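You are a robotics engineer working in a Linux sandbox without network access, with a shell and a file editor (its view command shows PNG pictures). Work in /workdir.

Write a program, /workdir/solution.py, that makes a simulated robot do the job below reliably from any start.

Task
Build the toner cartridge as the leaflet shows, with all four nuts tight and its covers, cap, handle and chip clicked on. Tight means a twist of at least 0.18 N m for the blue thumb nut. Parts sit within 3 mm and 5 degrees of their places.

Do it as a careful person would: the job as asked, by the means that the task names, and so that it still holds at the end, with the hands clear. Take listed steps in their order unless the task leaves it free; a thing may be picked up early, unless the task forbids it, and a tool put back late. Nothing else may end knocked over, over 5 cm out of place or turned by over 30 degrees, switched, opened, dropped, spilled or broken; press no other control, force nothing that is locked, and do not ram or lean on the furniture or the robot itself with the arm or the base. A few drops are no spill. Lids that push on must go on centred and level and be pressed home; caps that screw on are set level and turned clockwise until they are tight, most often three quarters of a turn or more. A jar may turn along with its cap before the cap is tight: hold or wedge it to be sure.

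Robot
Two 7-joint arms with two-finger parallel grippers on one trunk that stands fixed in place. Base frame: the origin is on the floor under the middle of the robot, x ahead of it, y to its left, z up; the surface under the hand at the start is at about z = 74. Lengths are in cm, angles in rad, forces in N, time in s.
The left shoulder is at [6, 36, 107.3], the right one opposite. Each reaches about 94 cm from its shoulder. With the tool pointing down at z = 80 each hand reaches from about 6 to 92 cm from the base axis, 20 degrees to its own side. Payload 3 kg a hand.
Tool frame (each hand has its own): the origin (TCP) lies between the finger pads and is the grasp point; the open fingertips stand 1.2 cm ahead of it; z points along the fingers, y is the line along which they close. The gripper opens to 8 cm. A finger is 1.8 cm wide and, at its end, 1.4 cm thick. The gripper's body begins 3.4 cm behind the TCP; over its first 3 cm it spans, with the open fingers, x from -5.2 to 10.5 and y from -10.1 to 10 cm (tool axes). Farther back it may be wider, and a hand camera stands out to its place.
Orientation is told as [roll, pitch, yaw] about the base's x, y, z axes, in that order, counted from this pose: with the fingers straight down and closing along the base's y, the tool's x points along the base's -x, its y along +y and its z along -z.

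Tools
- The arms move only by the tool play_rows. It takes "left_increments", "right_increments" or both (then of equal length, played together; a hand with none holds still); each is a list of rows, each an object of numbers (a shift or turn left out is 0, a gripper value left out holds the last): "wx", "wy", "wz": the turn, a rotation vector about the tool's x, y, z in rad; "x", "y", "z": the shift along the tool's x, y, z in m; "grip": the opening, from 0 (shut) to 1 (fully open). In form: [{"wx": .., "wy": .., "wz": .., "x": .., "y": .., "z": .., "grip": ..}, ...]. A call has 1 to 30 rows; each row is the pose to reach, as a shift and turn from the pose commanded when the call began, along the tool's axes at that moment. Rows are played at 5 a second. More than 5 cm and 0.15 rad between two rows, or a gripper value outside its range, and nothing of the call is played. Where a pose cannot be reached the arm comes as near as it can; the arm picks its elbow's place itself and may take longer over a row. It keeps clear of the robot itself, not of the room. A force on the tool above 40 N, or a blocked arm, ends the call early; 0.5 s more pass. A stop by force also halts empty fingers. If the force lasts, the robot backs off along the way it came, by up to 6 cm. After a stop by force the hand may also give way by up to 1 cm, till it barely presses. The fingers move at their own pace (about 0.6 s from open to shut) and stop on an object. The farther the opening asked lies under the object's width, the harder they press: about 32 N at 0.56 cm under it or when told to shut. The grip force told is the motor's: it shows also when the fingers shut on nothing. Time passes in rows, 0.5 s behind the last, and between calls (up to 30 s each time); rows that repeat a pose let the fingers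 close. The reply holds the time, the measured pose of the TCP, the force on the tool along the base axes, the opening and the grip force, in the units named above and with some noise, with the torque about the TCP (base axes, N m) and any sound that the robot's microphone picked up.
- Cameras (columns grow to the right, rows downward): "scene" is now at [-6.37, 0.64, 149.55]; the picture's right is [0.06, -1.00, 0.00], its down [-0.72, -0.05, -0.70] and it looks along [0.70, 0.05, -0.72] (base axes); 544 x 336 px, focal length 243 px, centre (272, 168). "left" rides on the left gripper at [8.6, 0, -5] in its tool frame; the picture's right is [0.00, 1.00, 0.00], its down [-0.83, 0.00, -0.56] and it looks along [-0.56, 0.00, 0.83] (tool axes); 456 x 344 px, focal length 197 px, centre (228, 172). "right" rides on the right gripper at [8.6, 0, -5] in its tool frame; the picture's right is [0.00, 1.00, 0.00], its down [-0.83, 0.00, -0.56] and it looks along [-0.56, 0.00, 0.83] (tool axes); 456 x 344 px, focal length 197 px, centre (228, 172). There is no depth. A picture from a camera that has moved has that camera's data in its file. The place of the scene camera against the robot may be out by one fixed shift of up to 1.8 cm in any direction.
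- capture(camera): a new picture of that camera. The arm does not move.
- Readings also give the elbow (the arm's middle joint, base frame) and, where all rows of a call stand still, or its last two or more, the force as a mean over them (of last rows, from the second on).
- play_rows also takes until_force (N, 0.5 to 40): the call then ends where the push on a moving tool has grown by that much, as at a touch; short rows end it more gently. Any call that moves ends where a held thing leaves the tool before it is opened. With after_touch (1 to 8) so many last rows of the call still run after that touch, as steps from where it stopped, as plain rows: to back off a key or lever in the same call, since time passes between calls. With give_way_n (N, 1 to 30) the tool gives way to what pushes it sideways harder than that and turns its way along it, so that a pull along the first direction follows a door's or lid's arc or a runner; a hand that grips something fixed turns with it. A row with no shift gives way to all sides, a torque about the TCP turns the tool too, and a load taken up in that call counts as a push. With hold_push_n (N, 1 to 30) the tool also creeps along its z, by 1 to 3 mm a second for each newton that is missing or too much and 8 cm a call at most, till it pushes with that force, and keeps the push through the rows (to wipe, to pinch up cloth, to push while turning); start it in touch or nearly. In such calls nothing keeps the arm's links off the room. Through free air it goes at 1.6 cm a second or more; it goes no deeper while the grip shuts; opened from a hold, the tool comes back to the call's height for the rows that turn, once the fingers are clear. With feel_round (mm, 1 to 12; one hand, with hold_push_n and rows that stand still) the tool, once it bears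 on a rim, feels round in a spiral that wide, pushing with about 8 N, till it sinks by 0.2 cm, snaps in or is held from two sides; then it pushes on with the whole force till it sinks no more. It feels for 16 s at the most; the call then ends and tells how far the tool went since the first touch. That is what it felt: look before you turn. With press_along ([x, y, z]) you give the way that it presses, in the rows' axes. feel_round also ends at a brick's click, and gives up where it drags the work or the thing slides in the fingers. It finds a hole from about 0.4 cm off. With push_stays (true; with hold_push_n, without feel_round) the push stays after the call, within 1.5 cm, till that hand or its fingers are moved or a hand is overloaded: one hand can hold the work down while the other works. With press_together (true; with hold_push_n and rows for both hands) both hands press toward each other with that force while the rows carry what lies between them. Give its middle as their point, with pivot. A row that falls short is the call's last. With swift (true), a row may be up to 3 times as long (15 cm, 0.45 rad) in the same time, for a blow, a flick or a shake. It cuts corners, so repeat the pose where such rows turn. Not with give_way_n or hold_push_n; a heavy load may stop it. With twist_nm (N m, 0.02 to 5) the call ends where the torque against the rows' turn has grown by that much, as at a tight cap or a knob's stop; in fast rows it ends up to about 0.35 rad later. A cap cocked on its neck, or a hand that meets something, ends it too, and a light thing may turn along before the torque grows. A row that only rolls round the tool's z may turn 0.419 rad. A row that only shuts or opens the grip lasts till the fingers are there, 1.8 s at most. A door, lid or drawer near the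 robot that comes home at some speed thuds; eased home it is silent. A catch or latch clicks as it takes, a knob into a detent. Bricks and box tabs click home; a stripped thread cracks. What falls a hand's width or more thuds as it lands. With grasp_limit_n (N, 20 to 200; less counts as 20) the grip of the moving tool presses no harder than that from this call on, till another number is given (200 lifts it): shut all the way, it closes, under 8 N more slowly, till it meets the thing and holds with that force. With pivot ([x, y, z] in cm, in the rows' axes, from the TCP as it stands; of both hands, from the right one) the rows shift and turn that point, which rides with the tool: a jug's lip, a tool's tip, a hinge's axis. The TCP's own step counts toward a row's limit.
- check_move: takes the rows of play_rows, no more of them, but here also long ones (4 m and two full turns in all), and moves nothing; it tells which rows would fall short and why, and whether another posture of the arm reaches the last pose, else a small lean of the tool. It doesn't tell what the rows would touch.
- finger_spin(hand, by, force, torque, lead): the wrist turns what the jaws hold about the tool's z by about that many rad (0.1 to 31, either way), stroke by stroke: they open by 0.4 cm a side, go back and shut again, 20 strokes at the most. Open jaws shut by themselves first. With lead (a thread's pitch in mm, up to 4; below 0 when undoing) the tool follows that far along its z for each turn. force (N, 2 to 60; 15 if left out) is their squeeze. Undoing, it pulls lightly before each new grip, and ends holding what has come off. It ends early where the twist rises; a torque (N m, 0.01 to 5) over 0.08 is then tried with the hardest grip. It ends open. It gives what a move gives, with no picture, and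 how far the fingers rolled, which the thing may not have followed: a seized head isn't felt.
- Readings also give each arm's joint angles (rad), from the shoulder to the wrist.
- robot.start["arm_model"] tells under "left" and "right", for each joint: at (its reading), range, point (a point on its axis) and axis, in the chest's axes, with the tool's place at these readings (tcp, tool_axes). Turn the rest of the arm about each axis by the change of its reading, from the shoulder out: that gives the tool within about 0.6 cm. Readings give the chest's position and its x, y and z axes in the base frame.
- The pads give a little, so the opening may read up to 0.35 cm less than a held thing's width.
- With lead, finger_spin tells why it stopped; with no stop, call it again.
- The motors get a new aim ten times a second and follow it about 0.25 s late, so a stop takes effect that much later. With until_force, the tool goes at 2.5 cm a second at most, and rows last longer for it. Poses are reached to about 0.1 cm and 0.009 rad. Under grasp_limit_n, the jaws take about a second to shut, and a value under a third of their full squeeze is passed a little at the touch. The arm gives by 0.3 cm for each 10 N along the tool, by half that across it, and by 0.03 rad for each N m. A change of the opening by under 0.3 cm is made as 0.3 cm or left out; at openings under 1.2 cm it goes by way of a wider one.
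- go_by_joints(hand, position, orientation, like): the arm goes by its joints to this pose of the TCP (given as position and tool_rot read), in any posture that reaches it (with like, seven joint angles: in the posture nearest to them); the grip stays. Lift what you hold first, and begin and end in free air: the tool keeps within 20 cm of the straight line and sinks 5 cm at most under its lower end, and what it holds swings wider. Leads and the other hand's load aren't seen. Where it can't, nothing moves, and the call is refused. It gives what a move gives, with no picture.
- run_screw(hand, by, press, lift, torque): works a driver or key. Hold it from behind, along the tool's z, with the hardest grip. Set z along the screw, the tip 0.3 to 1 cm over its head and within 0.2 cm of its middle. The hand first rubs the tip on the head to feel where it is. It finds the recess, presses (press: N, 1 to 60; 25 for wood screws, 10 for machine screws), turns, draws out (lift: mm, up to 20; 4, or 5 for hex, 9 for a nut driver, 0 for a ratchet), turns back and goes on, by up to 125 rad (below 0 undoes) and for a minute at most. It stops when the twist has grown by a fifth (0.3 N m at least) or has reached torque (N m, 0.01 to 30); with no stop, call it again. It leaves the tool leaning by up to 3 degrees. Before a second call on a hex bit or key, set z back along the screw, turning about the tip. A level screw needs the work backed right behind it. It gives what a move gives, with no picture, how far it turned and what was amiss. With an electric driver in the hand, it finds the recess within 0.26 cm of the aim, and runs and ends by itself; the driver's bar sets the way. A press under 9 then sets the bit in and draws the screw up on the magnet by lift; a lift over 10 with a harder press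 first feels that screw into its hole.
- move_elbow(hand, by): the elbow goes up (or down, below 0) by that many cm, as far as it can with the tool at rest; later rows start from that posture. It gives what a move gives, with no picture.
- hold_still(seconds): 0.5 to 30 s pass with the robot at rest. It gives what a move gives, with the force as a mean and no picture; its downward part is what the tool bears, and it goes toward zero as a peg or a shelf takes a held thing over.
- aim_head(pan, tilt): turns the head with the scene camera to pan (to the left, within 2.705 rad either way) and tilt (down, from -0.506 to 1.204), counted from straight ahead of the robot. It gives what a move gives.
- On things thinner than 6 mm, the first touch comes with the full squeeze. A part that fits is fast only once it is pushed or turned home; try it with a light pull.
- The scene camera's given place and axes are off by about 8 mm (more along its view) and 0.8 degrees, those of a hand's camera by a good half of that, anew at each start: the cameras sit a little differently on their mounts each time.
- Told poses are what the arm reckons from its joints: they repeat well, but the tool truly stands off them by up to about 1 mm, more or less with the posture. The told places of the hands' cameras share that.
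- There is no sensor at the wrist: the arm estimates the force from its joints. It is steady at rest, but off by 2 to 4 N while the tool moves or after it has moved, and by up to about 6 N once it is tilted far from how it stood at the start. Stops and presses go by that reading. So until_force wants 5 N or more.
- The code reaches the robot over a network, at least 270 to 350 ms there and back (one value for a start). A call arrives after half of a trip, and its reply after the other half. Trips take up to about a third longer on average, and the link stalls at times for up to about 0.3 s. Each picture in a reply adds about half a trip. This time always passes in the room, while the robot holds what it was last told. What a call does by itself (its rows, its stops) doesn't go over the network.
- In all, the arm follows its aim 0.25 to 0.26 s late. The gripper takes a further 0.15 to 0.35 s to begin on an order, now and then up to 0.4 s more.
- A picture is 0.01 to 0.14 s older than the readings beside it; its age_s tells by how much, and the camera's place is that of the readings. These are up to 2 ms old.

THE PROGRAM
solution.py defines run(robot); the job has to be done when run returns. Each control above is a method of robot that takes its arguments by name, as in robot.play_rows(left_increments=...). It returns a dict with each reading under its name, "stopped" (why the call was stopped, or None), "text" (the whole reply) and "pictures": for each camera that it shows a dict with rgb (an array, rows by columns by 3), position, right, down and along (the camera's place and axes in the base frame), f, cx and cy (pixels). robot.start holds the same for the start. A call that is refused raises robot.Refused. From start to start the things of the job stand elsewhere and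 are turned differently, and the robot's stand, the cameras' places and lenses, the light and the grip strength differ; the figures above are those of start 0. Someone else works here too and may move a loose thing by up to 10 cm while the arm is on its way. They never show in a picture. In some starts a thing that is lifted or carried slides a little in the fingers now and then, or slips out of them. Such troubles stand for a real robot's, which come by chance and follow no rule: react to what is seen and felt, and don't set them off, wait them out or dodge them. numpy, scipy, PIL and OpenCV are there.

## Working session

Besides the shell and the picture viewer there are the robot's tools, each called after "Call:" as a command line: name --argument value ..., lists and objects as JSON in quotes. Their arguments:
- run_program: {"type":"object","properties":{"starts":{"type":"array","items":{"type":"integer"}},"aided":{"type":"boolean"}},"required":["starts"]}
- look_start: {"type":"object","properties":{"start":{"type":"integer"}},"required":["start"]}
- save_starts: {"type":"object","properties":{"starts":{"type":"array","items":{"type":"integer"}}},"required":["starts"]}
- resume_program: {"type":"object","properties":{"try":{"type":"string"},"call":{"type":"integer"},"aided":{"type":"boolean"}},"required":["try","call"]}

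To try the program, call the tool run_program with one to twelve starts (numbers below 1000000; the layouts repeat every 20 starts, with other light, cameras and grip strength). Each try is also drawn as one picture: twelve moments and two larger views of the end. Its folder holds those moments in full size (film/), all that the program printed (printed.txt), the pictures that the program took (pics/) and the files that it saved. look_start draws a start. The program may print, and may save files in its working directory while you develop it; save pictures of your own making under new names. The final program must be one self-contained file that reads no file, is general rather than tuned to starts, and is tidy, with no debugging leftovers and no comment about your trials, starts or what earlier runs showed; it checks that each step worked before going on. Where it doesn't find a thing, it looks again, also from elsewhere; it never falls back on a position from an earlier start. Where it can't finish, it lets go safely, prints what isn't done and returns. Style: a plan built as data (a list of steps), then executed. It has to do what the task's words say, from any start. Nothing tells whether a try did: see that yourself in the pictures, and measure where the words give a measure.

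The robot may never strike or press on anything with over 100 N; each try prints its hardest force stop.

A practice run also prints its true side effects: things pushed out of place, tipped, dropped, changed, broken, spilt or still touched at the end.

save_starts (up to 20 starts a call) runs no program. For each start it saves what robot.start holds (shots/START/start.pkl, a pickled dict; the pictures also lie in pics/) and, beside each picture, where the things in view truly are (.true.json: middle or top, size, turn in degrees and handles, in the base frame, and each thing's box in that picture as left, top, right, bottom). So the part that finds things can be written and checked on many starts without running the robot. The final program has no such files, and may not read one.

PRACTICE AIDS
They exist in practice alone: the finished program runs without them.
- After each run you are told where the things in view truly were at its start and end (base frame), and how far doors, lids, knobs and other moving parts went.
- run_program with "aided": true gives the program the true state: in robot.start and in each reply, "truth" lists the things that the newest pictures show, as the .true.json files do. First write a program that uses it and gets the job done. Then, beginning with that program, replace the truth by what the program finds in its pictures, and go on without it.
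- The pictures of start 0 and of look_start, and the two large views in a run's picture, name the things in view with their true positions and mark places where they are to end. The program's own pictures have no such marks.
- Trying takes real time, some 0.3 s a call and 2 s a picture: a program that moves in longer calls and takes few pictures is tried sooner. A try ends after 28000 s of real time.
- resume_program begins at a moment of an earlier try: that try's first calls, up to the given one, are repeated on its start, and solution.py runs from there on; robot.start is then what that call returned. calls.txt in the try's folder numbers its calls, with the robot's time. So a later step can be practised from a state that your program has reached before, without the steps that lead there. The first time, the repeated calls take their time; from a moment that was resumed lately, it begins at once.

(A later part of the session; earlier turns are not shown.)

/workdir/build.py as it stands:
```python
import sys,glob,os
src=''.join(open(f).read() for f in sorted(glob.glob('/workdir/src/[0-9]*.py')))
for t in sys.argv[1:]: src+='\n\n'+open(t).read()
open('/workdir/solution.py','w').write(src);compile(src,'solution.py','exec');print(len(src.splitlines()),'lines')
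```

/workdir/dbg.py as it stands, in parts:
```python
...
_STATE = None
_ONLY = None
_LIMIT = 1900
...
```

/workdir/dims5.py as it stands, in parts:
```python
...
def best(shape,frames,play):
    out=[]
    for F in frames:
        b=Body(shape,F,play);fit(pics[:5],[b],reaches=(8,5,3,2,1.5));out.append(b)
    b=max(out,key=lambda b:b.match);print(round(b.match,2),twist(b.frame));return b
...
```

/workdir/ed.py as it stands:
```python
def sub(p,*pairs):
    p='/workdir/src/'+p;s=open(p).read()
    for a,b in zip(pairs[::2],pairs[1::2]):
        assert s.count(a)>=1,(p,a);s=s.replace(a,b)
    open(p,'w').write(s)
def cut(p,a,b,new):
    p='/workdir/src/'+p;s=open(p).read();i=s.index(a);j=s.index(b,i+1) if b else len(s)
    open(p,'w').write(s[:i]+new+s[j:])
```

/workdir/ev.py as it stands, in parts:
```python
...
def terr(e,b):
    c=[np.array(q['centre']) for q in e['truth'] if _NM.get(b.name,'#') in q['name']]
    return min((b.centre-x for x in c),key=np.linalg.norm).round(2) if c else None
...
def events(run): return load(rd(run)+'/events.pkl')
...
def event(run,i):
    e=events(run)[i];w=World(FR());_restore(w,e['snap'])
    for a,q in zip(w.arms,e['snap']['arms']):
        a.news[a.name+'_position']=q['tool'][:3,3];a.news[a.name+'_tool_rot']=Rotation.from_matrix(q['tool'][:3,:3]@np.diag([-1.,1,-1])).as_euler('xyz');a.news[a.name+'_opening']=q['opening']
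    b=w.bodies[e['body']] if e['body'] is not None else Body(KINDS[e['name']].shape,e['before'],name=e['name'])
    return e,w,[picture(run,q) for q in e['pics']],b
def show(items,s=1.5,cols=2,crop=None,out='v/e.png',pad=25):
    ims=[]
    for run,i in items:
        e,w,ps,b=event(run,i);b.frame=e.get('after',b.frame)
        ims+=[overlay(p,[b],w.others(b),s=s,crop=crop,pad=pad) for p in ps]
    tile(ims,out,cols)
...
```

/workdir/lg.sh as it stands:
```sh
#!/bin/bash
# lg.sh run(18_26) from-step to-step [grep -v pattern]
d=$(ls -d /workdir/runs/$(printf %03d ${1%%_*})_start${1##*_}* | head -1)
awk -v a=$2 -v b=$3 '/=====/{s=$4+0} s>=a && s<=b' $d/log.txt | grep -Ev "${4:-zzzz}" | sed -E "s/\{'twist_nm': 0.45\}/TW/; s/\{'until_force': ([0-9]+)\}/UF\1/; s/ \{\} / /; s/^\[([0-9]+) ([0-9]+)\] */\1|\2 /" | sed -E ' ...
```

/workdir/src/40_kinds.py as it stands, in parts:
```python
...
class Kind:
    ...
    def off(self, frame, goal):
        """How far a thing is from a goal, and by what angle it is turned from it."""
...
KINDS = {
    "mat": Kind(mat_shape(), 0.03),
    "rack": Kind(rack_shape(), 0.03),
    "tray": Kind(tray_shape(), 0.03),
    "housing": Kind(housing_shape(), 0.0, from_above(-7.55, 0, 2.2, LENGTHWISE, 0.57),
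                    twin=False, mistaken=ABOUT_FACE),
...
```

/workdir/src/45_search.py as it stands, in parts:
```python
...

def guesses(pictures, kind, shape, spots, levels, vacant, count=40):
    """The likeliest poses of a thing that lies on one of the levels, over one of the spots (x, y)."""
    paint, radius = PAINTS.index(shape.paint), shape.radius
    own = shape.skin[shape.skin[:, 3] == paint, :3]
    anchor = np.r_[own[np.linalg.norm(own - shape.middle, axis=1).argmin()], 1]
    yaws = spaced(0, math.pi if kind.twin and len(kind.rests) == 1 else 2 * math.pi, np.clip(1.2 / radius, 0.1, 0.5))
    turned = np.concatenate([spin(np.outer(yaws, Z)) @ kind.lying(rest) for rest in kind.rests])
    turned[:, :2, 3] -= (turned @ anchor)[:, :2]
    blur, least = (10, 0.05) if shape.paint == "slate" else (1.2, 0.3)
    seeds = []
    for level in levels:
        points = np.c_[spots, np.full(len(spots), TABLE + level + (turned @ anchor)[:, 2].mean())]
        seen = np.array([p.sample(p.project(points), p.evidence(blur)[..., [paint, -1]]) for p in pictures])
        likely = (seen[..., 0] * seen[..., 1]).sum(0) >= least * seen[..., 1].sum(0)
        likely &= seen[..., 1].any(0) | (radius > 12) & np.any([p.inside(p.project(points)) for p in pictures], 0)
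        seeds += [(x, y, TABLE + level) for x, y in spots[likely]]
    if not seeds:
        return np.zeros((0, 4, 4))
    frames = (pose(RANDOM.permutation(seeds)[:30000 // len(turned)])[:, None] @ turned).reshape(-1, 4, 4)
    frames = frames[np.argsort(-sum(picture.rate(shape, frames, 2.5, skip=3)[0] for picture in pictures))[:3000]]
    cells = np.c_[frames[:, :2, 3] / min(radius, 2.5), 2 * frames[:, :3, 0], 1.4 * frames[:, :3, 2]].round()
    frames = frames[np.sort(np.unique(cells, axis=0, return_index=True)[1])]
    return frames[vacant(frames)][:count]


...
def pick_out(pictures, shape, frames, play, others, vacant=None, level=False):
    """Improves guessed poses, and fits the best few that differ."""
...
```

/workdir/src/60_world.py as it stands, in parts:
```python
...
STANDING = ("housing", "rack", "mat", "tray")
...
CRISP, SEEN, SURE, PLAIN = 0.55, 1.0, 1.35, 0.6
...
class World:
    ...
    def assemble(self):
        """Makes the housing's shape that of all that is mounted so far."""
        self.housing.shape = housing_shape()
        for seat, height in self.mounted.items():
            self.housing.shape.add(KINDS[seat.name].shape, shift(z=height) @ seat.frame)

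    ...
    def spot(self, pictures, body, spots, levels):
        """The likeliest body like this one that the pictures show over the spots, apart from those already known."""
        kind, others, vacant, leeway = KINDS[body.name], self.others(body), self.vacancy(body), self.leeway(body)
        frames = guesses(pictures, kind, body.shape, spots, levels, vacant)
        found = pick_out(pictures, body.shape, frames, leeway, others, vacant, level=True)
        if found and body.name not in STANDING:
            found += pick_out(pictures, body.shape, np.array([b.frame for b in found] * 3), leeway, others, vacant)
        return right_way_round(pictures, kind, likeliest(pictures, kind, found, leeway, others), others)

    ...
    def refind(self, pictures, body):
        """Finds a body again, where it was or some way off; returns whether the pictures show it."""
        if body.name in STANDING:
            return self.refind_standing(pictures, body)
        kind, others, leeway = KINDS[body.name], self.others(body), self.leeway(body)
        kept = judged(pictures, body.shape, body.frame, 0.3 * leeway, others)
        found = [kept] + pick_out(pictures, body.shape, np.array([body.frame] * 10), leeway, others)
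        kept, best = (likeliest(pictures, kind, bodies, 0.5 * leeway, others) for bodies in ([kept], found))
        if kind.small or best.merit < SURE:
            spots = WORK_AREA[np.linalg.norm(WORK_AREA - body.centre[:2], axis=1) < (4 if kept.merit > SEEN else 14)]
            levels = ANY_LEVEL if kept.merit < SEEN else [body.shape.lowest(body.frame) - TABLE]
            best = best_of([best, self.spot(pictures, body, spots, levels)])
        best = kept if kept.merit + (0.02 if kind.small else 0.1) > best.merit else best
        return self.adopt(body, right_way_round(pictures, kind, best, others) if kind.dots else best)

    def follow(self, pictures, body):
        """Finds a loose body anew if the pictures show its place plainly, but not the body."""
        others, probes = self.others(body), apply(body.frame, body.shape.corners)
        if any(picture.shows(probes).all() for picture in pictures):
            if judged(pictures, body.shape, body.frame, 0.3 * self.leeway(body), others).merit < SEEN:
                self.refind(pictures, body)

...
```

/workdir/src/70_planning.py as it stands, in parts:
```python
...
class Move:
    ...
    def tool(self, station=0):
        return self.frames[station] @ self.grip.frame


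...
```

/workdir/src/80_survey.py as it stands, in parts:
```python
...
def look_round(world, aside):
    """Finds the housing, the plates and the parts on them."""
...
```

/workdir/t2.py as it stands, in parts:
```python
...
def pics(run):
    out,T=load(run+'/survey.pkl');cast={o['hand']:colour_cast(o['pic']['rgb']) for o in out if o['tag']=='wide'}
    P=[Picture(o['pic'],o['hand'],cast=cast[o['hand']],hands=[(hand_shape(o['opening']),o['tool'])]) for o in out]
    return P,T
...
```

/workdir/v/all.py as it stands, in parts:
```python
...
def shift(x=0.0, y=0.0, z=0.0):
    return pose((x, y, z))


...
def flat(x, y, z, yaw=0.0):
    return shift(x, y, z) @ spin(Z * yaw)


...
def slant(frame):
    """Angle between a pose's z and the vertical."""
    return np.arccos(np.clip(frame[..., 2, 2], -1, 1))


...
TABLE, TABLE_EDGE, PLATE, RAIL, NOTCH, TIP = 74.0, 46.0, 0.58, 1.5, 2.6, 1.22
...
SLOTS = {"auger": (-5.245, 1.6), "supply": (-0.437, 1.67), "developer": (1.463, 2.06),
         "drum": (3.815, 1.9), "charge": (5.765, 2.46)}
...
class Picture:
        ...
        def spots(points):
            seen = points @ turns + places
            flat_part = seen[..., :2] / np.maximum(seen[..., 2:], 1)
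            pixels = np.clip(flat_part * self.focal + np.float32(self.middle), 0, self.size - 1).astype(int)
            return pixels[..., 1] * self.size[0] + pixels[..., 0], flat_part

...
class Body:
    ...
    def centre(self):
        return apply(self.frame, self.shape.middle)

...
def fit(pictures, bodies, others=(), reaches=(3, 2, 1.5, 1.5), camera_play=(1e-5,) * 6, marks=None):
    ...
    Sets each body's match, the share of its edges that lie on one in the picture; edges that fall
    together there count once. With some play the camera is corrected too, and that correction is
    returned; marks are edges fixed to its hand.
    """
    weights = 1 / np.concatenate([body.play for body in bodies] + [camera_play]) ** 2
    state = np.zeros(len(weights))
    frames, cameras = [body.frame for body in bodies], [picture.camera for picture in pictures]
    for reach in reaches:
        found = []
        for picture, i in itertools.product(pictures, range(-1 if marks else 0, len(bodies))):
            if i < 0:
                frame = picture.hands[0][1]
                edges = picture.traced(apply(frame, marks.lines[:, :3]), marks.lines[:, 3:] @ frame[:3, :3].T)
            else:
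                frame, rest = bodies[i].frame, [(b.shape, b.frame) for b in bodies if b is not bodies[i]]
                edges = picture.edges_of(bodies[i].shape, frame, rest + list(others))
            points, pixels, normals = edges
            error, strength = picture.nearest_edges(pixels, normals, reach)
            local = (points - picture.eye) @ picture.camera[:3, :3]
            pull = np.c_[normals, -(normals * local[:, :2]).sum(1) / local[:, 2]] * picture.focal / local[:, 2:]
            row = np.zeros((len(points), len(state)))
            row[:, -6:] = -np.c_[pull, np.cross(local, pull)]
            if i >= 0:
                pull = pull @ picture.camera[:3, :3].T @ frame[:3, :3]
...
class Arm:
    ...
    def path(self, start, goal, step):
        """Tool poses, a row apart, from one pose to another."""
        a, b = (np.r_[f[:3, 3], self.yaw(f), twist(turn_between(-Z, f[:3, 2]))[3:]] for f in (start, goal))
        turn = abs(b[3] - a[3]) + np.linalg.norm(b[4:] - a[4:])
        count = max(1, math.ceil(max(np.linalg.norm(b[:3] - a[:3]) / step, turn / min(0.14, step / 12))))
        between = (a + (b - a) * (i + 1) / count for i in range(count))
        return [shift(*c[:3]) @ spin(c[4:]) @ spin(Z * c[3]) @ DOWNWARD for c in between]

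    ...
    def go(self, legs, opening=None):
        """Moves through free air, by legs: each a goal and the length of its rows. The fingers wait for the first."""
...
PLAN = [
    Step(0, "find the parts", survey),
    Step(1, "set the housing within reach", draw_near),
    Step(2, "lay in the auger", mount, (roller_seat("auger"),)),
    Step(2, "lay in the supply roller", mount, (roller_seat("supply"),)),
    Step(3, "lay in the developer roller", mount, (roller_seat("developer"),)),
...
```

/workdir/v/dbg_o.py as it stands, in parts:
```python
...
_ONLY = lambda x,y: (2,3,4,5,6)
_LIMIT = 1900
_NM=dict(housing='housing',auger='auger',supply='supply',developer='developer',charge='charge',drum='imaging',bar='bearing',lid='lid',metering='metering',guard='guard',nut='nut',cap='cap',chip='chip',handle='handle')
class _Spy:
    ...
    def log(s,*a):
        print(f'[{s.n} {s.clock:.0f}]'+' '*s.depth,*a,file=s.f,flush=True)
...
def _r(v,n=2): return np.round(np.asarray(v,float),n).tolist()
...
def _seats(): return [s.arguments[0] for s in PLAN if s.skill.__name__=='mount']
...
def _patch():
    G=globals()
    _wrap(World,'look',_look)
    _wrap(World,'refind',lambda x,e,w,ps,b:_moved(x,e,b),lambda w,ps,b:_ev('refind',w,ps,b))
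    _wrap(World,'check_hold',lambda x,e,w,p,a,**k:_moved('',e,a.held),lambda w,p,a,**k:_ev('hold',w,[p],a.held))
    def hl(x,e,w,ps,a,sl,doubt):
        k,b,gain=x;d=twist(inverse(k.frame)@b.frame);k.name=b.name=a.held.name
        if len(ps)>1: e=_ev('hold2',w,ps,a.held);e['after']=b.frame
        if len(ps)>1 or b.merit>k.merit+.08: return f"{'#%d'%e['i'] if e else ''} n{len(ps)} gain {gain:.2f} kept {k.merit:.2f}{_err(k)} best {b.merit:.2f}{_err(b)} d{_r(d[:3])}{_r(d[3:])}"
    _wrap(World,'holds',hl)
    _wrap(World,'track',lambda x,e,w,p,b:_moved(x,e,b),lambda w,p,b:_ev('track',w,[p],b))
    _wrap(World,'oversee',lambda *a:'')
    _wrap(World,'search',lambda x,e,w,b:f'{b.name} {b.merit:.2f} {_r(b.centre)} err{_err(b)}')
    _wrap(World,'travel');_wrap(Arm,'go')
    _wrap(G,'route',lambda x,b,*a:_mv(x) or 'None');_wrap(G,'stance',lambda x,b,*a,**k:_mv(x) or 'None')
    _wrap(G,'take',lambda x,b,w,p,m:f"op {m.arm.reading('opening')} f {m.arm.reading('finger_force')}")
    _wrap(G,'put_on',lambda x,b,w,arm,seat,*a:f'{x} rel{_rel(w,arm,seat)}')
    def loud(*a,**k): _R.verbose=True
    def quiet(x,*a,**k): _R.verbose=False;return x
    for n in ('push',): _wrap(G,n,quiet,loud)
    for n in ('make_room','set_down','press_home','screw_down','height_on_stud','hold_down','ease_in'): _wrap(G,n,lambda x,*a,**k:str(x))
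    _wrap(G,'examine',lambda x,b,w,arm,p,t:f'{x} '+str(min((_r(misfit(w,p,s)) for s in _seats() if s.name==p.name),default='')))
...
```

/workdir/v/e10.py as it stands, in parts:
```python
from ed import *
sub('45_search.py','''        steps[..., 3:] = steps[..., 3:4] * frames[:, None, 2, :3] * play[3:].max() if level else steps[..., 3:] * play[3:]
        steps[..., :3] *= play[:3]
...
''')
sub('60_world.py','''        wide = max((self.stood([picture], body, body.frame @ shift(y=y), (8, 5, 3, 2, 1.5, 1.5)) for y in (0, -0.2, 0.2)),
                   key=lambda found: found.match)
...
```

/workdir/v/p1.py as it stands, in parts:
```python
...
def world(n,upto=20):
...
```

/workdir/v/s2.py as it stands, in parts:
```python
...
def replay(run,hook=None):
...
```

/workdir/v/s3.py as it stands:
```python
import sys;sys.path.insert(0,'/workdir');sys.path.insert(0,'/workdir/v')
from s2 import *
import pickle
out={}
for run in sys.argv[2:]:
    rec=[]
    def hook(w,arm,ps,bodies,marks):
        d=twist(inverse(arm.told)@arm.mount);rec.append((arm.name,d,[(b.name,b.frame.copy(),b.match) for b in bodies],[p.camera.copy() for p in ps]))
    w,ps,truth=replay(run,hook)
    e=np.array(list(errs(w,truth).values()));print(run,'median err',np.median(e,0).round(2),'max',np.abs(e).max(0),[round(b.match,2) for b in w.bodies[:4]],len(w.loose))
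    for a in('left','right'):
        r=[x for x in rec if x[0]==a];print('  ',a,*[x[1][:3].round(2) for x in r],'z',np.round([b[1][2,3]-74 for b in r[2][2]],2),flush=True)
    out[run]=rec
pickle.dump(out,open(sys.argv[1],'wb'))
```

```bash
cd /workdir && cat > v/x17.py <<'E'
_run0 = run
def run(robot):
    st = robot.start
    st.setdefault('pictures', {})
    for h in ('left', 'right'):
        r = robot.capture(camera=h); pics = dict(st['pictures']); pics[h] = r['pictures'][h]
        st.update(r); st['pictures'] = pics
    def after(world):
        for s in _seats()[:5]:
            world.mounted[s] = 0.0
        world.loose = [b for b in world.loose if b.name not in SLOTS]
        world.assemble()
        bars = sorted((b for b in world.loose if b.name == 'bar'), key=lambda b: -b.centre[0])
        _R.log('bars', [(_r(b.centre), round(b.merit, 2), _r(b.frame[2, :3])) for b in bars])
        bars[0].frame = flat(68, -27, TABLE + 1, 0)
    def first(world):
        for a in world.arms: a.go([(shift(z=max(0, 97 - a.tool[2, 3])) @ a.tool, 3)])
        for a in world.arms: a.go([(a.home, 4)])
        look_round(world, 0)
    PLAN[0] = PLAN[0]._replace(skill=first)
    PLAN[1] = PLAN[1]._replace(skill=after)
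    _run0(robot)
E
sed "s/^_ONLY = None/_ONLY = lambda x,y: (7,8)/; s/^_LIMIT = 1900/_LIMIT = 700/; s/'make_room','set_down'/'make_room','tip_over','set_down'/" dbg.py > v/dbg_o.py; python3 build.py v/dbg_o.py v/x17.py
cat > v/f1.py <<'E'
import sys;sys.path.insert(0,'/workdir')
from ev import *
for run in sys.argv[1:]:
    n=k=0;t=time.time()
    for i,e in enumerate(events(run)):
        if e['kind']!='refind' or e['name']=='housing': continue
        e,w,ps,b=event(run,i)
        if 'after' in e: b.frame=e['after']
        for o in w.loose:
            if o is not b and o.name not in SLOTS and math.dist(o.centre,b.centre)<16:
                f=o.frame;n+=1;calls=[];R=w.refind;w.refind=lambda p,x:calls.append(R(p,x));w.follow(ps,o);w.refind=R
                if calls: k+=1;print(run,i,b.name,o.name,calls,round(o.merit,2),'moved',np.round(KINDS[o.name].off(o.frame,f),2),'err',terr(e,o),flush=True)
    print(run,n,k,round(time.time()-t),flush=True)
E
pkill -f s4.py; cat v/s4_?.txt | wc -l; grep BAD v/s4_?.txt
(python3 v/f1.py 32_60 32_63 32_69 32_75 30_62 30_64 30_65 30_67 30_73 30_76 30_79 > v/f1.txt 2>&1 &) ; (python3 v/s3.py v/s3.pkl 32_60 32_63 32_69 32_75 30_62 30_64 30_65 30_66 30_67 30_73 30_76 30_79 33_51 33_72 33_81 33_91 33_99 > v/s3.txt 2>&1 &)
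```

```text
2513 lines
48
```

Call:
resume_program --try "035_start1017" --call 156 --aided true

```text
start 1017: the program ran to its end; ended at 501 s after 91 calls; force stops 0; side effects: none; picture: runs/036_start1017/film.png
truly, at the start (base frame, cm): cartridge housing middle [71.7, 1.8, 76.9], turned -89.0 degrees; toner auger middle [64.8, 45.8, 76.6], turned -2.0 degrees; supply roller middle [64.6, 40.6, 76.6], turned -2.0 degrees; developer roller middle [64.4, 35.4, 76.6], turned -2.0 degrees; imaging drum middle [64.2, 30.0, 76.6], turned -2.0 degrees; charge roller middle [64.0, 24.8, 76.6], turned -2.0 degrees; metering bar middle [64.6, -34.3, 75.8], turned 0.0 degrees; bearing bar middle [56.6, -39.8, 75.9], turned -90.0 degrees; bearing bar middle [72.6, -39.9, 75.9], turned -90.0 degrees; hopper lid middle [64.7, -19.0, 76.3], turned 0.0 degrees; drum guard middle [64.6, -26.9, 76.5], turned 0.0 degrees; blue thumb nut middle [52.9, 18.6, 75.0], turned 112.0 degrees; blue thumb nut middle [48.0, 13.4, 74.8], turned -163.0 degrees; blue thumb nut middle [57.4, 6.7, 75.3], turned -90.0 degrees; blue thumb nut middle [57.4, -5.3, 75.3], turned -90.0 degrees; filler cap middle [50.8, -1.1, 75.3], turned -118.0 degrees
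truly, at the end (base frame, cm): cartridge housing middle [71.7, 1.8, 76.9], turned -89.0 degrees; toner auger middle [67.3, 1.8, 75.9], turned -89.0 degrees; supply roller middle [72.1, 1.9, 76.0], turned 91.0 degrees; developer roller middle [74.0, 1.9, 76.4], turned 91.0 degrees; imaging drum middle [76.3, 1.9, 76.2], turned 91.0 degrees; charge roller middle [78.3, 1.9, 76.8], turned 91.0 degrees; metering bar middle [64.6, -34.3, 75.8], turned 0.0 degrees; bearing bar middle [72.6, 15.2, 78.2], turned -89.0 degrees; bearing bar middle [73.0, -11.4, 78.2], turned -89.0 degrees; hopper lid middle [64.7, -19.0, 76.3], turned 0.0 degrees; drum guard middle [64.6, -26.9, 76.5], turned 0.0 degrees; blue thumb nut middle [52.9, 18.6, 75.0], turned 112.0 degrees; blue thumb nut middle [48.0, 13.4, 74.8], turned -163.0 degrees; blue thumb nut middle [57.4, 6.7, 75.3], turned -90.0 degrees; blue thumb nut middle [57.4, -5.3, 75.3], turned -90.0 degrees; filler cap middle [50.8, -1.1, 75.3], turned -118.0 degrees
END 494.4 []
```

```bash
cd /workdir && W=190 ./lg.sh 36_1017 0 8 "track|hold #" | head -70; cat v/f1.txt; grep -v "^   " v/s3.txt
```

```text
0|310 ===== 0 find the parts (wall 0 cpu 1)
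16|355 refind #0 housing True 0.77/0.91 d[.45,-.7,.13][.003,.001,-.001] at[71.75,1.87,76.97] err[.05,.07,.07] 
16|355 refind #1 housing True 0.88/1.00 d[-.07,-.06,-.11][-.001,.002,.002] at[71.71,1.8,76.81] err[.01,0,-.09] 
16|355 housing 1.88 [.01,0,-.1]; rack 2.21 ; mat 2.04 ; tray 1.52 ; leaflet 0.00 ; guard 2.06 [.01,-.04,-.1]; metering 2.02 [-.04,-.01,-.11]; lid 2.07 [-.06,-.04,-.05]; bar 2.06 [-.06,-.05,-
16|355 ===== 1 set the housing within reach (wall 80 cpu 30)
16|355 bars [([72.22,-30.88,76.01],np.float32(1.75),[-.12,.99,.11]),([56.54,-39.85,75.84],np.float32(2.06),[0,0,1.0])]
16|355 ===== 7 put on the left bearing bar (wall 80 cpu 30)
16|355 route None 
16|355 route right seat=True c3.06 w1.4 lean[.4,.4] tool[57.34,-39.85,77.07] to[72.63,15.12,77.8] 
21|383 refind #2 bar True 0.85/1.39 d[0,.03,-.02][0,.0,.001] at[56.54,-39.82,75.82] err[-.06,-.02,-.08] 
21|383 examine True [32.78,2.22,.02] 
21|383 route right seat=True c3.02 w1.4 lean[.4,.4] tool[57.34,-39.83,77.05] to[72.63,15.12,77.8] 
23|389 . r UF8 at [57.35,-39.8,77.08] F [.2,.5,.2] M [.1,.3,-.09] op 2.85 0.1   
24|390 take op 1.3 f 28.0 
32|406 . r UF7 at [73.5,15.09,80.5] F [-.2,1.2,1.3] M [-.04,.25,0] op 1.3 27.3   
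33|406 holds  n1 gain 0.12 kept 1.13[-.01,-.04,-.07] best 1.28[.05,0,-.09] d[.06,.03,-.02][0,0,.01] 
37|412 . r UF7 at [73.44,15.14,79.63] F [-.2,1.9,.2] M [-.29,.13,.03] op 1.3 28.3   
38|412 holds  n1 gain 0.08 kept 1.16[.08,-.07,-.04] best 1.26[.07,-.06,-.08] d[-.01,.01,-.04][0,.01,0] 
38|412 put_on True rel[.01,.03,.19] cpu2.3
44|420 refind #11 housing True 0.83/0.78 d[-.02,.02,-.06][.001,-.001,0] at[71.74,1.81,76.87] err[.04,.01,-.03] 
44|420 refind #12 bar True 0.83/0.86 d[-.15,-.01,.04][0,-.001,.001] at[72.52,15.1,78.21] err[-.08,-.1,.01] 
44|420 examine True [.13,.09,0] 
44|420 ===== 8 put on the right bearing bar (wall 176 cpu 36)
44|420 route None 
48|429 refind #13 bar True 0.79/1.10 d[4.17,-4.1,1.0][-1.448,.17,.003] at[72.22,-30.71,76.04] slant1.46 err[.02,.09,-.16] cpu1.9
48|429 examine True [19.25,2.95,1.46] cpu2.0
48|429 route right seat=False c2.61 w0.79 lean[.16,0] tool[67.89,-30.4,77.73] to[72.7,-40.29,76.2] 
52|436 refind #14 bar True 0.84/0.97 d[-.01,.05,-.04][-.093,-.002,-.002] at[72.19,-30.74,75.95] slant1.55 err[-.01,.06,-.25] 
52|436 examine True [19.28,3.03,1.55] 
52|436 route right seat=False c2.23 w0.79 lean[.03,.1] tool[72.34,-30.78,77.2] to[72.7,-40.29,76.2] 
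54|442 . r UF8 at [72.37,-30.83,77.22] F [0,.5,1.1] M [-.17,.19,.08] op 2.2 0.0   
55|444 take op 0.74 f 28.7 
59|450 . r UF7 at [72.69,-39.87,77.36] F [1.0,1.6,1.0] M [-.1,.24,.07] op 0.74 27.5   
61|455 . r UF8 at [72.71,-41.98,78.18] F [.2,1.7,-1.6] M [-.21,.11,.09] op 2.54 0.1   
62|457 tip_over None 
62|457 set_down None 
62|457 route right seat=True c0.95 w1.4 lean[0,.0] tool[73.52,-40.95,76.8] to[73.05,-11.48,77.85] 
66|461 refind #16 bar True 0.84/1.37 d[-.02,-.44,-.03][0,0,.007] at[72.7,-41.39,75.8] err[0,.01,-.1] 
66|461 examine True [29.91,2.3,0] 
66|461 route right seat=True c0.96 w1.4 lean[0,.0] tool[73.5,-41.38,76.77] to[73.05,-11.48,77.85] 
68|466 . r UF8 at [73.57,-41.38,76.77] F [.2,.8,.4] M [-.22,.07,.06] op 2.76 0.0   
69|468 take op 1.33 f 27.7 
76|480 . r UF7 at [73.8,-11.51,80.16] F [1.3,-.3,.6] M [.01,.27,.13] op 1.33 27.7   
81|486 . r UF7 at [73.88,-11.4,79.18] F [0,.1,.1] M [-.2,.11,0] op 1.33 27.7   
82|486 put_on True rel[.03,.08,.14] cpu2.1
88|494 refind #25 housing True 0.75/0.81 d[-.04,.03,.04][.002,-.001,0] at[71.69,1.8,76.88] err[-.02,0,-.02] 
88|494 refind #26 bar True 0.90/1.17 d[.02,.09,-.05][.001,0,0] at[73.04,-11.42,78.05] err[.04,-.02,-.15] 
88|494 examine True [.09,.05,0] cpu1.6
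32_60 46 0 7
32_63 63 0 8
32_69 48 0 8
32_75 27 0 5
30_62 42 0 6
30_64 42 0 6
30_65 19 developer nut [True] 1.48 moved [1.16 1.57] err [ 0.02 -0.02 -0.06]
30_65 20 developer nut [True] 1.61 moved [1.16 1.57] err [ 0.04  0.01 -0.05]
30_65 21 developer nut [True] 1.39 moved [0.72 0.69] err [-0.33 -0.32 -1.17]
30_65 22 charge nut [True] 1.54 moved [1.25 1.57] err [0.08 0.   0.04]
30_65 24 developer nut [True] 1.6 moved [1.24 1.57] err [ 0.05 -0.01  0.03]
30_65 25 drum nut [True] 1.6 moved [1.19 1.57] err [ 0.06 -0.   -0.02]
30_65 27 developer nut [True] 1.5 moved [0.98 0.88] err [ 4.03  0.83 -0.73]
30_65 41 7 19
30_67 40 0 6
30_73 40 0 7
30_76 85 nut nut [True] 1.72 moved [0.38 0.93] err [ 0.09 -0.01 -0.09]
30_76 43 1 7
30_79 40 0 6
32_60 median err [-0.07 -0.01 -0.11] max [0.11 0.07 0.21] [0.87, 0.96, 0.84, 0.93] 17
32_63 median err [ 0.02  0.04 -0.09] max [0.06 0.17 0.18] [0.89, 0.92, 0.79, 0.93] 17
32_69 median err [ 0.01  0.04 -0.12] max [0.09 0.21 0.25] [0.88, 0.91, 0.81, 0.93] 17
32_75 median err [ 0.02  0.08 -0.08] max [0.12 0.22 0.26] [0.78, 0.87, 0.81, 0.91] 17
30_62 median err [ 0.03  0.01 -0.08] max [0.1  0.15 0.26] [0.87, 0.96, 0.85, 0.9] 17
30_64 median err [-0.04 -0.04 -0.03] max [0.11 0.08 0.21] [0.83, 0.94, 0.82, 0.93] 17
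30_65 median err [ 0.    0.05 -0.06] max [1.21 0.38 1.17] [0.87, 0.88, 0.83, 0.94] 17
30_66 median err [ 0.02  0.09 -0.04] max [3.44 4.71 0.24] [0.75, 0.88, 0.84, 0.85] 17
30_67 median err [-0.    0.1  -0.11] max [0.17 0.27 0.35] [0.83, 0.89, 0.83, 0.82] 17
30_73 median err [ 0.08 -0.06 -0.11] max [0.12 0.13 0.25] [0.84, 0.94, 0.86, 0.89] 17
30_76 median err [ 0.02  0.01 -0.08] max [0.08 0.12 0.2 ] [0.88, 0.92, 0.83, 0.9] 17
30_79 median err [ 0.01  0.   -0.04] max [0.2  0.1  0.23] [0.84, 0.93, 0.76, 0.93] 17
33_51 median err [ 0.    0.06 -0.04] max [0.05 0.15 0.15] [0.83, 0.96, 0.9, 0.88] 17
33_72 median err [-0.06  0.02 -0.07] max [0.4  0.15 0.49] [0.77, 0.9, 0.78, 0.78] 17
33_81 median err [-0.03 -0.01 -0.12] max [0.07 0.07 0.2 ] [0.88, 0.94, 0.82, 0.92] 17
33_91 median err [ 0.04  0.02 -0.12] max [0.08 0.1  0.49] [0.89, 0.94, 0.88, 0.88] 17
33_99 median err [ 0.    0.05 -0.08] max [0.08 0.13 0.18] [0.83, 0.91, 0.83, 0.93] 17
```

```bash
cd /workdir; python3 v/s2.py 30_66 | tail -1 | sed 's/array//g; s/  */ /g'; grep -h "leaflet \[" runs/030_start66/log.txt
```

```text
30_66 {'housing': ([ 0.02, 0.13, -0.03]), 'drum': ([ 0.07, 0.2 , -0.02]), 'supply': ([ 0.03, 0.12, -0.19]), 'developer': ([ 0.04, 0.07, -0.24]), 'charge': ([ 0.01, 0.12, -0.03]), 'auger': ([ 0.01, 0.09, -0.12]), 'guard': ([ 0.02, 0.05, -0.01]), 'metering': ([-0.02, -0.1 , -0.35]), 'lid': ([ 0.04, 0.05, -0.02]), 'bar': ([ 0.14, -0.27, -0.5 ]), 'cap': ([-0.02, 0.06, -0.02]), 'nut': ([ 0.03, 0.08, -0.09])}
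[12 31] housing 1.68 [0.22, 0.13, -0.21]; rack 1.85 ; mat 1.84 ; tray 1.11 ; leaflet 0.00 ; drum 1.63 [0.5, 0.25, -0.38]; supply 0.89 [0.54, 0.24, -0.31]; developer 1.64 [0.54, 0.27, -0.3]; charge 1.48 [0.36, 0.14, -0.38]; auger 0.67 [0.45, 0.28, -0.32]; guard 1.87 [0.03, -0.16, -0.49]; metering 1.85 [0.14, -0.71, -1.63]; lid 1.68 [0.11, -0.15, -0.26]; bar 1.85 [0.01, -0.14, -0.44]; bar 1.90 [0.14, -0.72, -1.01]; cap 1.96 [0.14, 0.1, -0.32]; handle 1.62 ; nut 1.96 [0.23, 0.14, -0.38]; nut 1.98 [0.24, 0.16, -0.3]; nut 1.59 [0.31, 0.08, -0.42]; nut 1.48 [-0.01, 0.08, -0.6]; chip 1.67  leaflet [85.32, 4.02, 74.0]
```

View /workdir/v/e.png

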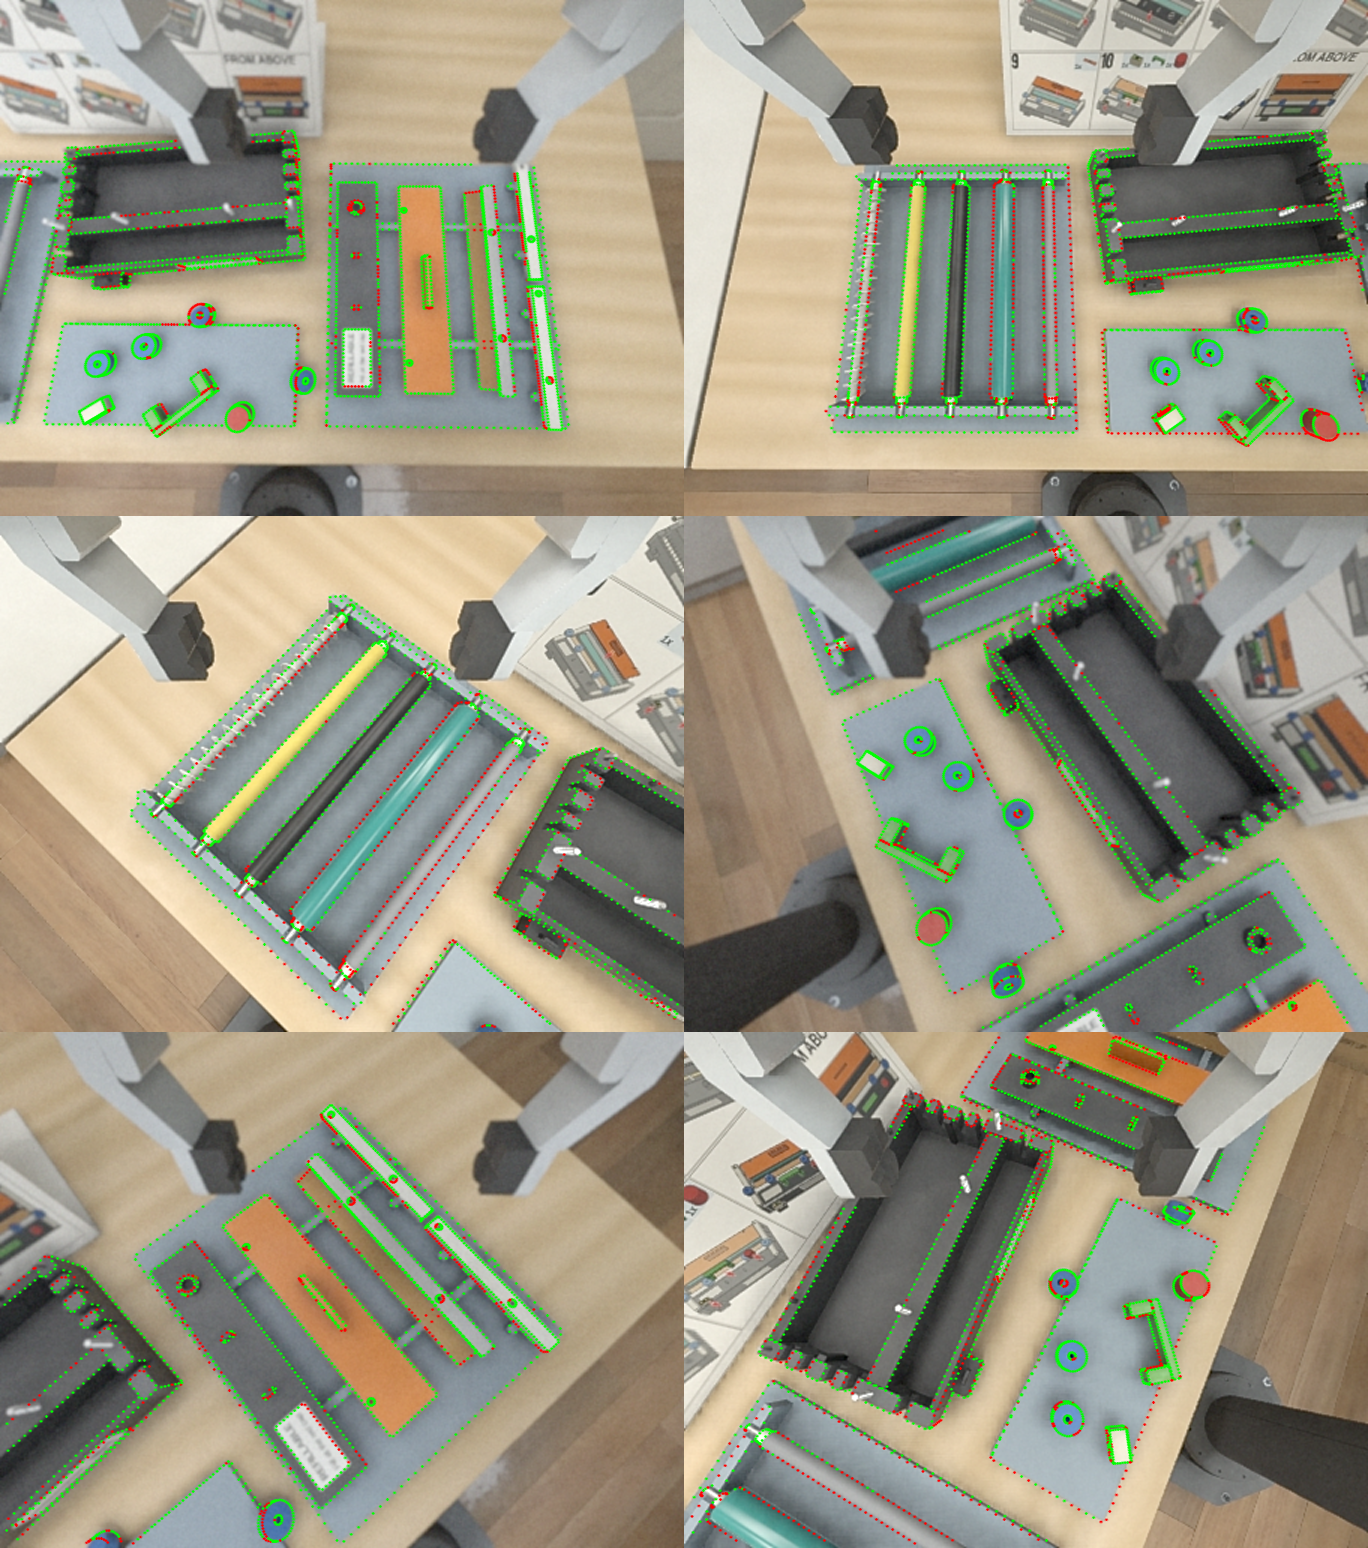

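```bash
cd /workdir && cat > v/s5.py <<'E'
import sys;sys.path.insert(0,'/workdir');sys.path.insert(0,'/workdir/v')
from s2 import *
for run in sys.argv[2:]:
    saved=[]
    real=dev.find_part
    def fp(world,ps,name,plate):
        if name in('bar','nut') and not any(b.name==name for b in world.loose): saved.append((name,list(world.loose),ps,plate))
        real(world,ps,name,plate)
    dev.find_part=fp
    try: w,ps,truth=replay(run)
    finally: dev.find_part=real
    out=[f'{b.name}{terr(dict(truth=truth),b)} {b.merit:.2f}' for b in w.bodies if terr(dict(truth=truth),b) is not None and np.abs(terr(dict(truth=truth),b)).max()>.8]
    for name,loose,ps,plate in saved[:1]:
        for rep in range(int(sys.argv[1])):
            w.loose=list(loose)
            for _ in range(2): real(w,ps,name,plate)
            new=w.loose[len(loose):]
            out+=[f'rep{rep} {terr(dict(truth=truth),b)} {b.merit:.2f} s{slant(b.frame):.1f}' for b in new if np.abs(terr(dict(truth=truth),b)).max()>1 or slant(b.frame)>.3]+['missing']*(2-len(new))
    print(run,out,flush=True)
E
(python3 v/s5.py 6 30_66 30_66 32_60 32_63 32_69 32_75 30_62 > v/a.txt 2>&1 &); python3 v/s5.py 6 30_64 30_67 30_73 30_76 30_79 33_72 33_91; sleep 5; cat v/a.txt
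```

```text
30_64 ['rep1 [ 0.09 -0.29 -0.09] 1.48 s1.6']
30_67 ['rep0 [ 0.   -0.19 -0.34] 1.48 s1.6', 'rep2 [ 0.   -0.17 -0.33] 1.48 s1.6', 'rep3 [-0.03 -0.28 -0.4 ] 1.46 s1.6', 'rep4 [-0.03 -0.27 -0.39] 1.48 s1.6']
30_73 []
30_76 []
30_79 ['rep4 [ 0.1  -0.3  -0.32] 1.50 s1.6']
33_72 ['rep1 [ 0.07 -0.38 -0.56] 1.47 s1.6', 'rep2 [ 0.07 -0.41 -0.59] 1.47 s1.6', 'rep4 [ 0.08 -0.36 -0.53] 1.50 s1.6']
33_91 ['bar[3.65 4.97 0.95] 1.30', 'rep0 [ 0.07  0.11 -0.46] 1.69 s1.3', 'rep1 [ 0.08  0.11 -0.47] 1.69 s1.3', 'rep2 [ 0.09  0.09 -0.52] 1.70 s1.3', 'rep4 [ 0.09  0.1  -0.5 ] 1.68 s1.3', 'rep5 [ 0.08  0.1  -0.49] 1.69 s1.3']
30_66 []
30_66 ['rep3 [ 0.04 -0.24 -0.16] 1.90 s0.5']
32_60 []
32_63 []
32_69 []
32_75 []
30_62 []
```

```bash
cd /workdir && python3 - <<'E'
import sys;sys.path.insert(0,'/workdir')
from ed import *
sub('45_search.py','''def guesses(pictures, kind, shape, spots, levels, vacant, count=40):
    """The likeliest poses of a thing that lies on one of the levels, over one of the spots (x, y)."""''','''def guesses(pictures, kind, shape, rests, spots, levels, vacant, count=40):
    """The likeliest poses of a thing that lies in one of the rests, on one of the levels, over one of the spots."""''',
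'for rest in kind.rests])\n    turned[','for rest in rests])\n    turned[')
sub('60_world.py','''        frames = guesses(pictures, kind, body.shape, spots, levels, vacant)
        found = pick_out(pictures, body.shape, frames, leeway, others, vacant, level=True)
        if found and body.name not in STANDING:
            found += pick_out(pictures, body.shape, np.array([b.frame for b in found] * 3), leeway, others, vacant)
''','''        found = []
        for rests in [kind.rests] if kind.small else [[rest] for rest in kind.rests]:
            frames = guesses(pictures, kind, body.shape, rests, spots, levels, vacant)
            level = pick_out(pictures, body.shape, frames, leeway, others, vacant, level=True)
            found += level
            if level and body.name not in STANDING:
                found += pick_out(pictures, body.shape, np.array([b.frame for b in level] * 3), leeway, others, vacant)
''','if kind.small or best.merit < SURE:','if len(kind.rests) > 1 or best.merit < SURE:')
E
cat > v/f2.py <<'E'
import sys;sys.path.insert(0,'/workdir')
from ev import *
for run in sys.argv[1:]:
    out=[]
    for i,e in enumerate(events(run)):
        if e['kind']!='refind' or e['name']!='bar' or 'after' not in e: continue
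        e,w,ps,b=event(run,i);t=time.time()
        ok=w.refind(ps,b);d=KINDS['bar'].off(b.frame,e['after'])
        out.append(f"{'!!' if d[0]>.1 or d[1]>.03 or not ok else ''}{b.merit:.2f} {d[0]:.2f}/{d[1]:.2f} {time.time()-t:.0f}s")
    print(run,'; '.join(out),flush=True)
E
(python3 v/f2.py 36_1017 32_60 32_63 32_69 32_75 30_62 30_64 30_65 30_66 30_67 30_73 30_76 30_79 28_48 28_50 28_52 28_54 28_58 28_61 28_71 28_77 > v/a.txt 2>&1 &); python3 v/s5.py 4 30_64 30_67 30_66 30_79 33_72 33_91; cat v/a.txt
```

```text
30_64 []
30_67 []
30_66 []
30_79 []
33_72 []
33_91 []
Traceback (most recent call last):
  File "/workdir/v/f2.py", line 7, in <module>
    e,w,ps,b=event(run,i);t=time.time()
             ~~~~~^^^^^^^
  File "/workdir/ev.py", line 28, in event
    return e,w,[picture(run,q) for q in e['pics']],b
                ~~~~~~~^^^^^^^
  File "/workdir/ev.py", line 21, in picture
    f=picmap(run)[q['call']];d=json.load(open(f+'.json'));d['rgb']=np.array(Image.open(f+'.png').convert('RGB'))
      ~~~~~~~~~~~^^^^^^^^^^^
KeyError: 19
```

```bash
cd /workdir && (python3 v/f2.py 32_60 32_63 32_69 32_75 30_62 30_64 30_65 30_66 30_67 30_73 > v/a.txt 2>&1 &); python3 v/f2.py 30_76 30_79 28_48 28_50 28_52 28_54 28_58 28_61 28_71 28_77 2>&1 | tail -12; sleep 8; cat v/a.txt; ls runs/036_start1017/pics | head -40 | tr '\n' ' '; grep -c capture runs/036_start1017/calls.txt;  grep capture runs/036_start1017/calls.txt | tail -40 | head -14 | tr '\n' ';'
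```

```text
30_76 2.24 0.00/0.00 2s; 1.83 0.01/0.00 2s; 2.20 0.00/0.00 2s; 1.87 0.00/0.00 2s
30_79 2.16 0.00/0.00 2s; 1.90 0.01/0.00 3s; 2.14 0.00/0.00 2s; 2.16 0.00/0.00 2s
28_48 2.30 0.00/0.00 2s; 2.18 0.00/0.00 2s; 2.01 0.00/0.00 1s; 2.23 0.00/0.00 2s; 2.32 0.00/0.00 2s
28_50 2.12 0.00/0.00 2s; 2.04 0.00/0.00 2s; 2.14 0.00/0.00 2s; 2.14 0.00/0.00 2s; 2.11 0.00/0.00 2s; 2.13 0.00/0.00 2s; 2.12 0.00/0.00 2s
28_52 
28_54 2.20 0.00/0.00 2s; 2.06 0.04/0.00 2s; 2.26 0.00/0.00 2s; 2.24 0.00/0.00 2s
28_58 2.05 0.00/0.00 2s; 2.18 0.00/0.00 2s; 2.00 0.00/0.00 2s; 2.06 0.00/0.00 2s; 2.04 0.00/0.00 2s
28_61 
28_71 2.16 0.00/0.00 2s; 2.17 0.00/0.00 2s; 1.97 0.00/0.00 2s; 2.16 0.00/0.00 2s; 2.24 0.02/0.00 2s
28_77 2.32 0.00/0.00 2s; 2.14 0.00/0.00 2s; 2.27 0.00/0.00 2s; 2.18 0.00/0.00 2s
32_60 2.13 0.00/0.00 2s; 2.09 0.02/0.00 2s; 2.16 0.00/0.00 2s; 2.28 0.00/0.00 2s
32_63 2.19 0.00/0.00 2s; 1.90 0.05/0.00 2s; 2.20 0.00/0.00 2s; 2.17 0.00/0.00 2s
32_69 2.13 0.00/0.00 2s; 2.06 0.02/0.00 2s; 2.18 0.00/0.00 2s; 2.19 0.00/0.00 2s
32_75 2.11 0.00/0.00 3s; 2.07 0.01/0.00 3s; 2.16 0.00/0.00 2s; 2.12 0.00/0.00 2s
30_62 2.21 0.00/0.00 2s; 2.09 0.00/0.00 2s; 2.12 0.00/0.00 2s; 2.22 0.00/0.00 2s; 2.21 0.00/0.00 2s
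30_64 2.10 0.00/0.00 3s; !!1.61 0.22/0.26 2s; 2.11 0.00/0.00 2s; 2.13 0.00/0.00 2s; 2.05 0.00/0.00 2s
30_65 2.18 0.00/0.00 2s; 2.03 0.00/0.00 2s; 1.95 0.00/0.00 2s; 2.07 0.01/0.00 2s; 2.13 0.00/0.00 2s
30_66 2.02 0.00/0.00 2s; 2.08 0.00/0.00 2s; 2.10 0.00/0.00 2s; 2.14 0.00/0.00 2s; 2.04 0.00/0.00 3s; 1.98 0.00/0.00 2s; 1.89 0.00/0.00 2s
186_right.json 186_right.png 187_left.json 187_left.png 188_right.json 188_right.png 195_right.json 195_right.png 197_left.json 197_left.png 200_left.json 200_left.png 202_right.json 202_right.png 204_right.json 204_right.png 206_left.json 206_left.png 210_right.json 210_right.png 212_right.json 212_right.png 217_right.json 217_right.png 221_right.json 221_right.png 225_right.json 225_right.png 227_right.json 227_right.png 230_right.json 230_right.png 234_right.json 234_right.png 237_right.json 237_right.png 239_right.json 239_right.png 241_right.json 241_right.png 80
129 254.4 s capture;132 266.4 s capture;134 268.8 s capture;140 281.2 s capture;142 283.7 s capture;144 289.2 s capture;146 291.6 s capture;154 307.4 s capture;156 309.8 s capture;157 310.4 s capture;158 310.9 s capture;164 323.5 s capture;166 326.6 s capture;168 340.5 s capture;
```

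```bash
cd /workdir && grep "refind.* bar\|examine" runs/030_start64/log.txt | grep -A1 " bar " | cut -c1-170 | head; python3 - <<'E'
import sys;sys.path.insert(0,'/workdir')
from ev import *
run='30_64'
idx=[i for i,e in enumerate(events(run)) if e['kind']=='refind' and e['name']=='bar']
i=idx[1]
for rep in range(8):
    e,w,ps,b=event(run,i);ok=w.refind(ps,b);print(round(b.merit,2),round(b.match,2),np.round(KINDS['bar'].off(b.frame,e['after']),2),terr(e,b),round(slant(b.frame),2))
show([(run,i)],2.0,2,'auto')
E
```

```text
[122 236]  refind #42 bar True 0.66/1.45 d[-0.08, -0.0, 0.05][-0.0, 0.002, -0.001] at[72.34, -40.95, 75.91] slant0.00 err[-0.06, -0.05, 0.01] 
[122 236] examine True [33.44, 2.29, 0.02] 
[145 271]  refind #52 bar True 0.85/0.87 d[0.02, 0.22, 0.08][0.255, -0.02, -0.008] at[72.76, 19.15, 78.22] slant0.26 err[0.06, 0.05, 0.02] 
[145 271] examine True [0.05, 0.21, 0.26] cpu1.5
[150 282]  refind #54 bar True 0.83/1.27 d[-0.09, -0.27, 0.04][-0.255, 0.02, 0.005] at[72.67, 18.99, 78.2] slant0.00 err[-0.03, -0.11, -0.0] 
[150 282] examine True [0.05, 0.0, 0.01] 
[155 291]  refind #55 bar True 0.69/1.45 d[-0.11, -0.08, -0.17][0.0, -0.0, -0.001] at[56.36, -40.46, 75.88] slant0.00 err[-0.04, -0.06, -0.02] 
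[155 291] examine True [36.2, 2.35, 0.01] 
[179 325]  refind #65 bar True 0.74/1.32 d[0.06, 0.07, -0.13][0.002, -0.003, 0.001] at[71.51, -7.42, 78.11] slant0.00 err[-0.09, -0.02, -0.09] 
[179 325] examine True [0.09, 0.04, 0.0] cpu1.5
1.8 0.85 [0.02 0.01] [0.06 0.04 0.03] 0.24
1.8 0.86 [0.02 0.03] [0.07 0.04 0.03] 0.23
1.8 0.85 [0.02 0.01] [0.05 0.05 0.03] 0.24
1.8 0.85 [0.07 0.01] [0.07 0.03 0.09] 0.26
1.79 0.85 [0.01 0.  ] [0.06 0.05 0.02] 0.26
1.8 0.85 [0.03 0.01] [0.08 0.04 0.04] 0.25
1.79 0.85 [0.06 0.02] [0.05 0.03 0.07] 0.24
1.81 0.86 [0.05 0.  ] [ 0.09  0.07 -0.02] 0.26
```

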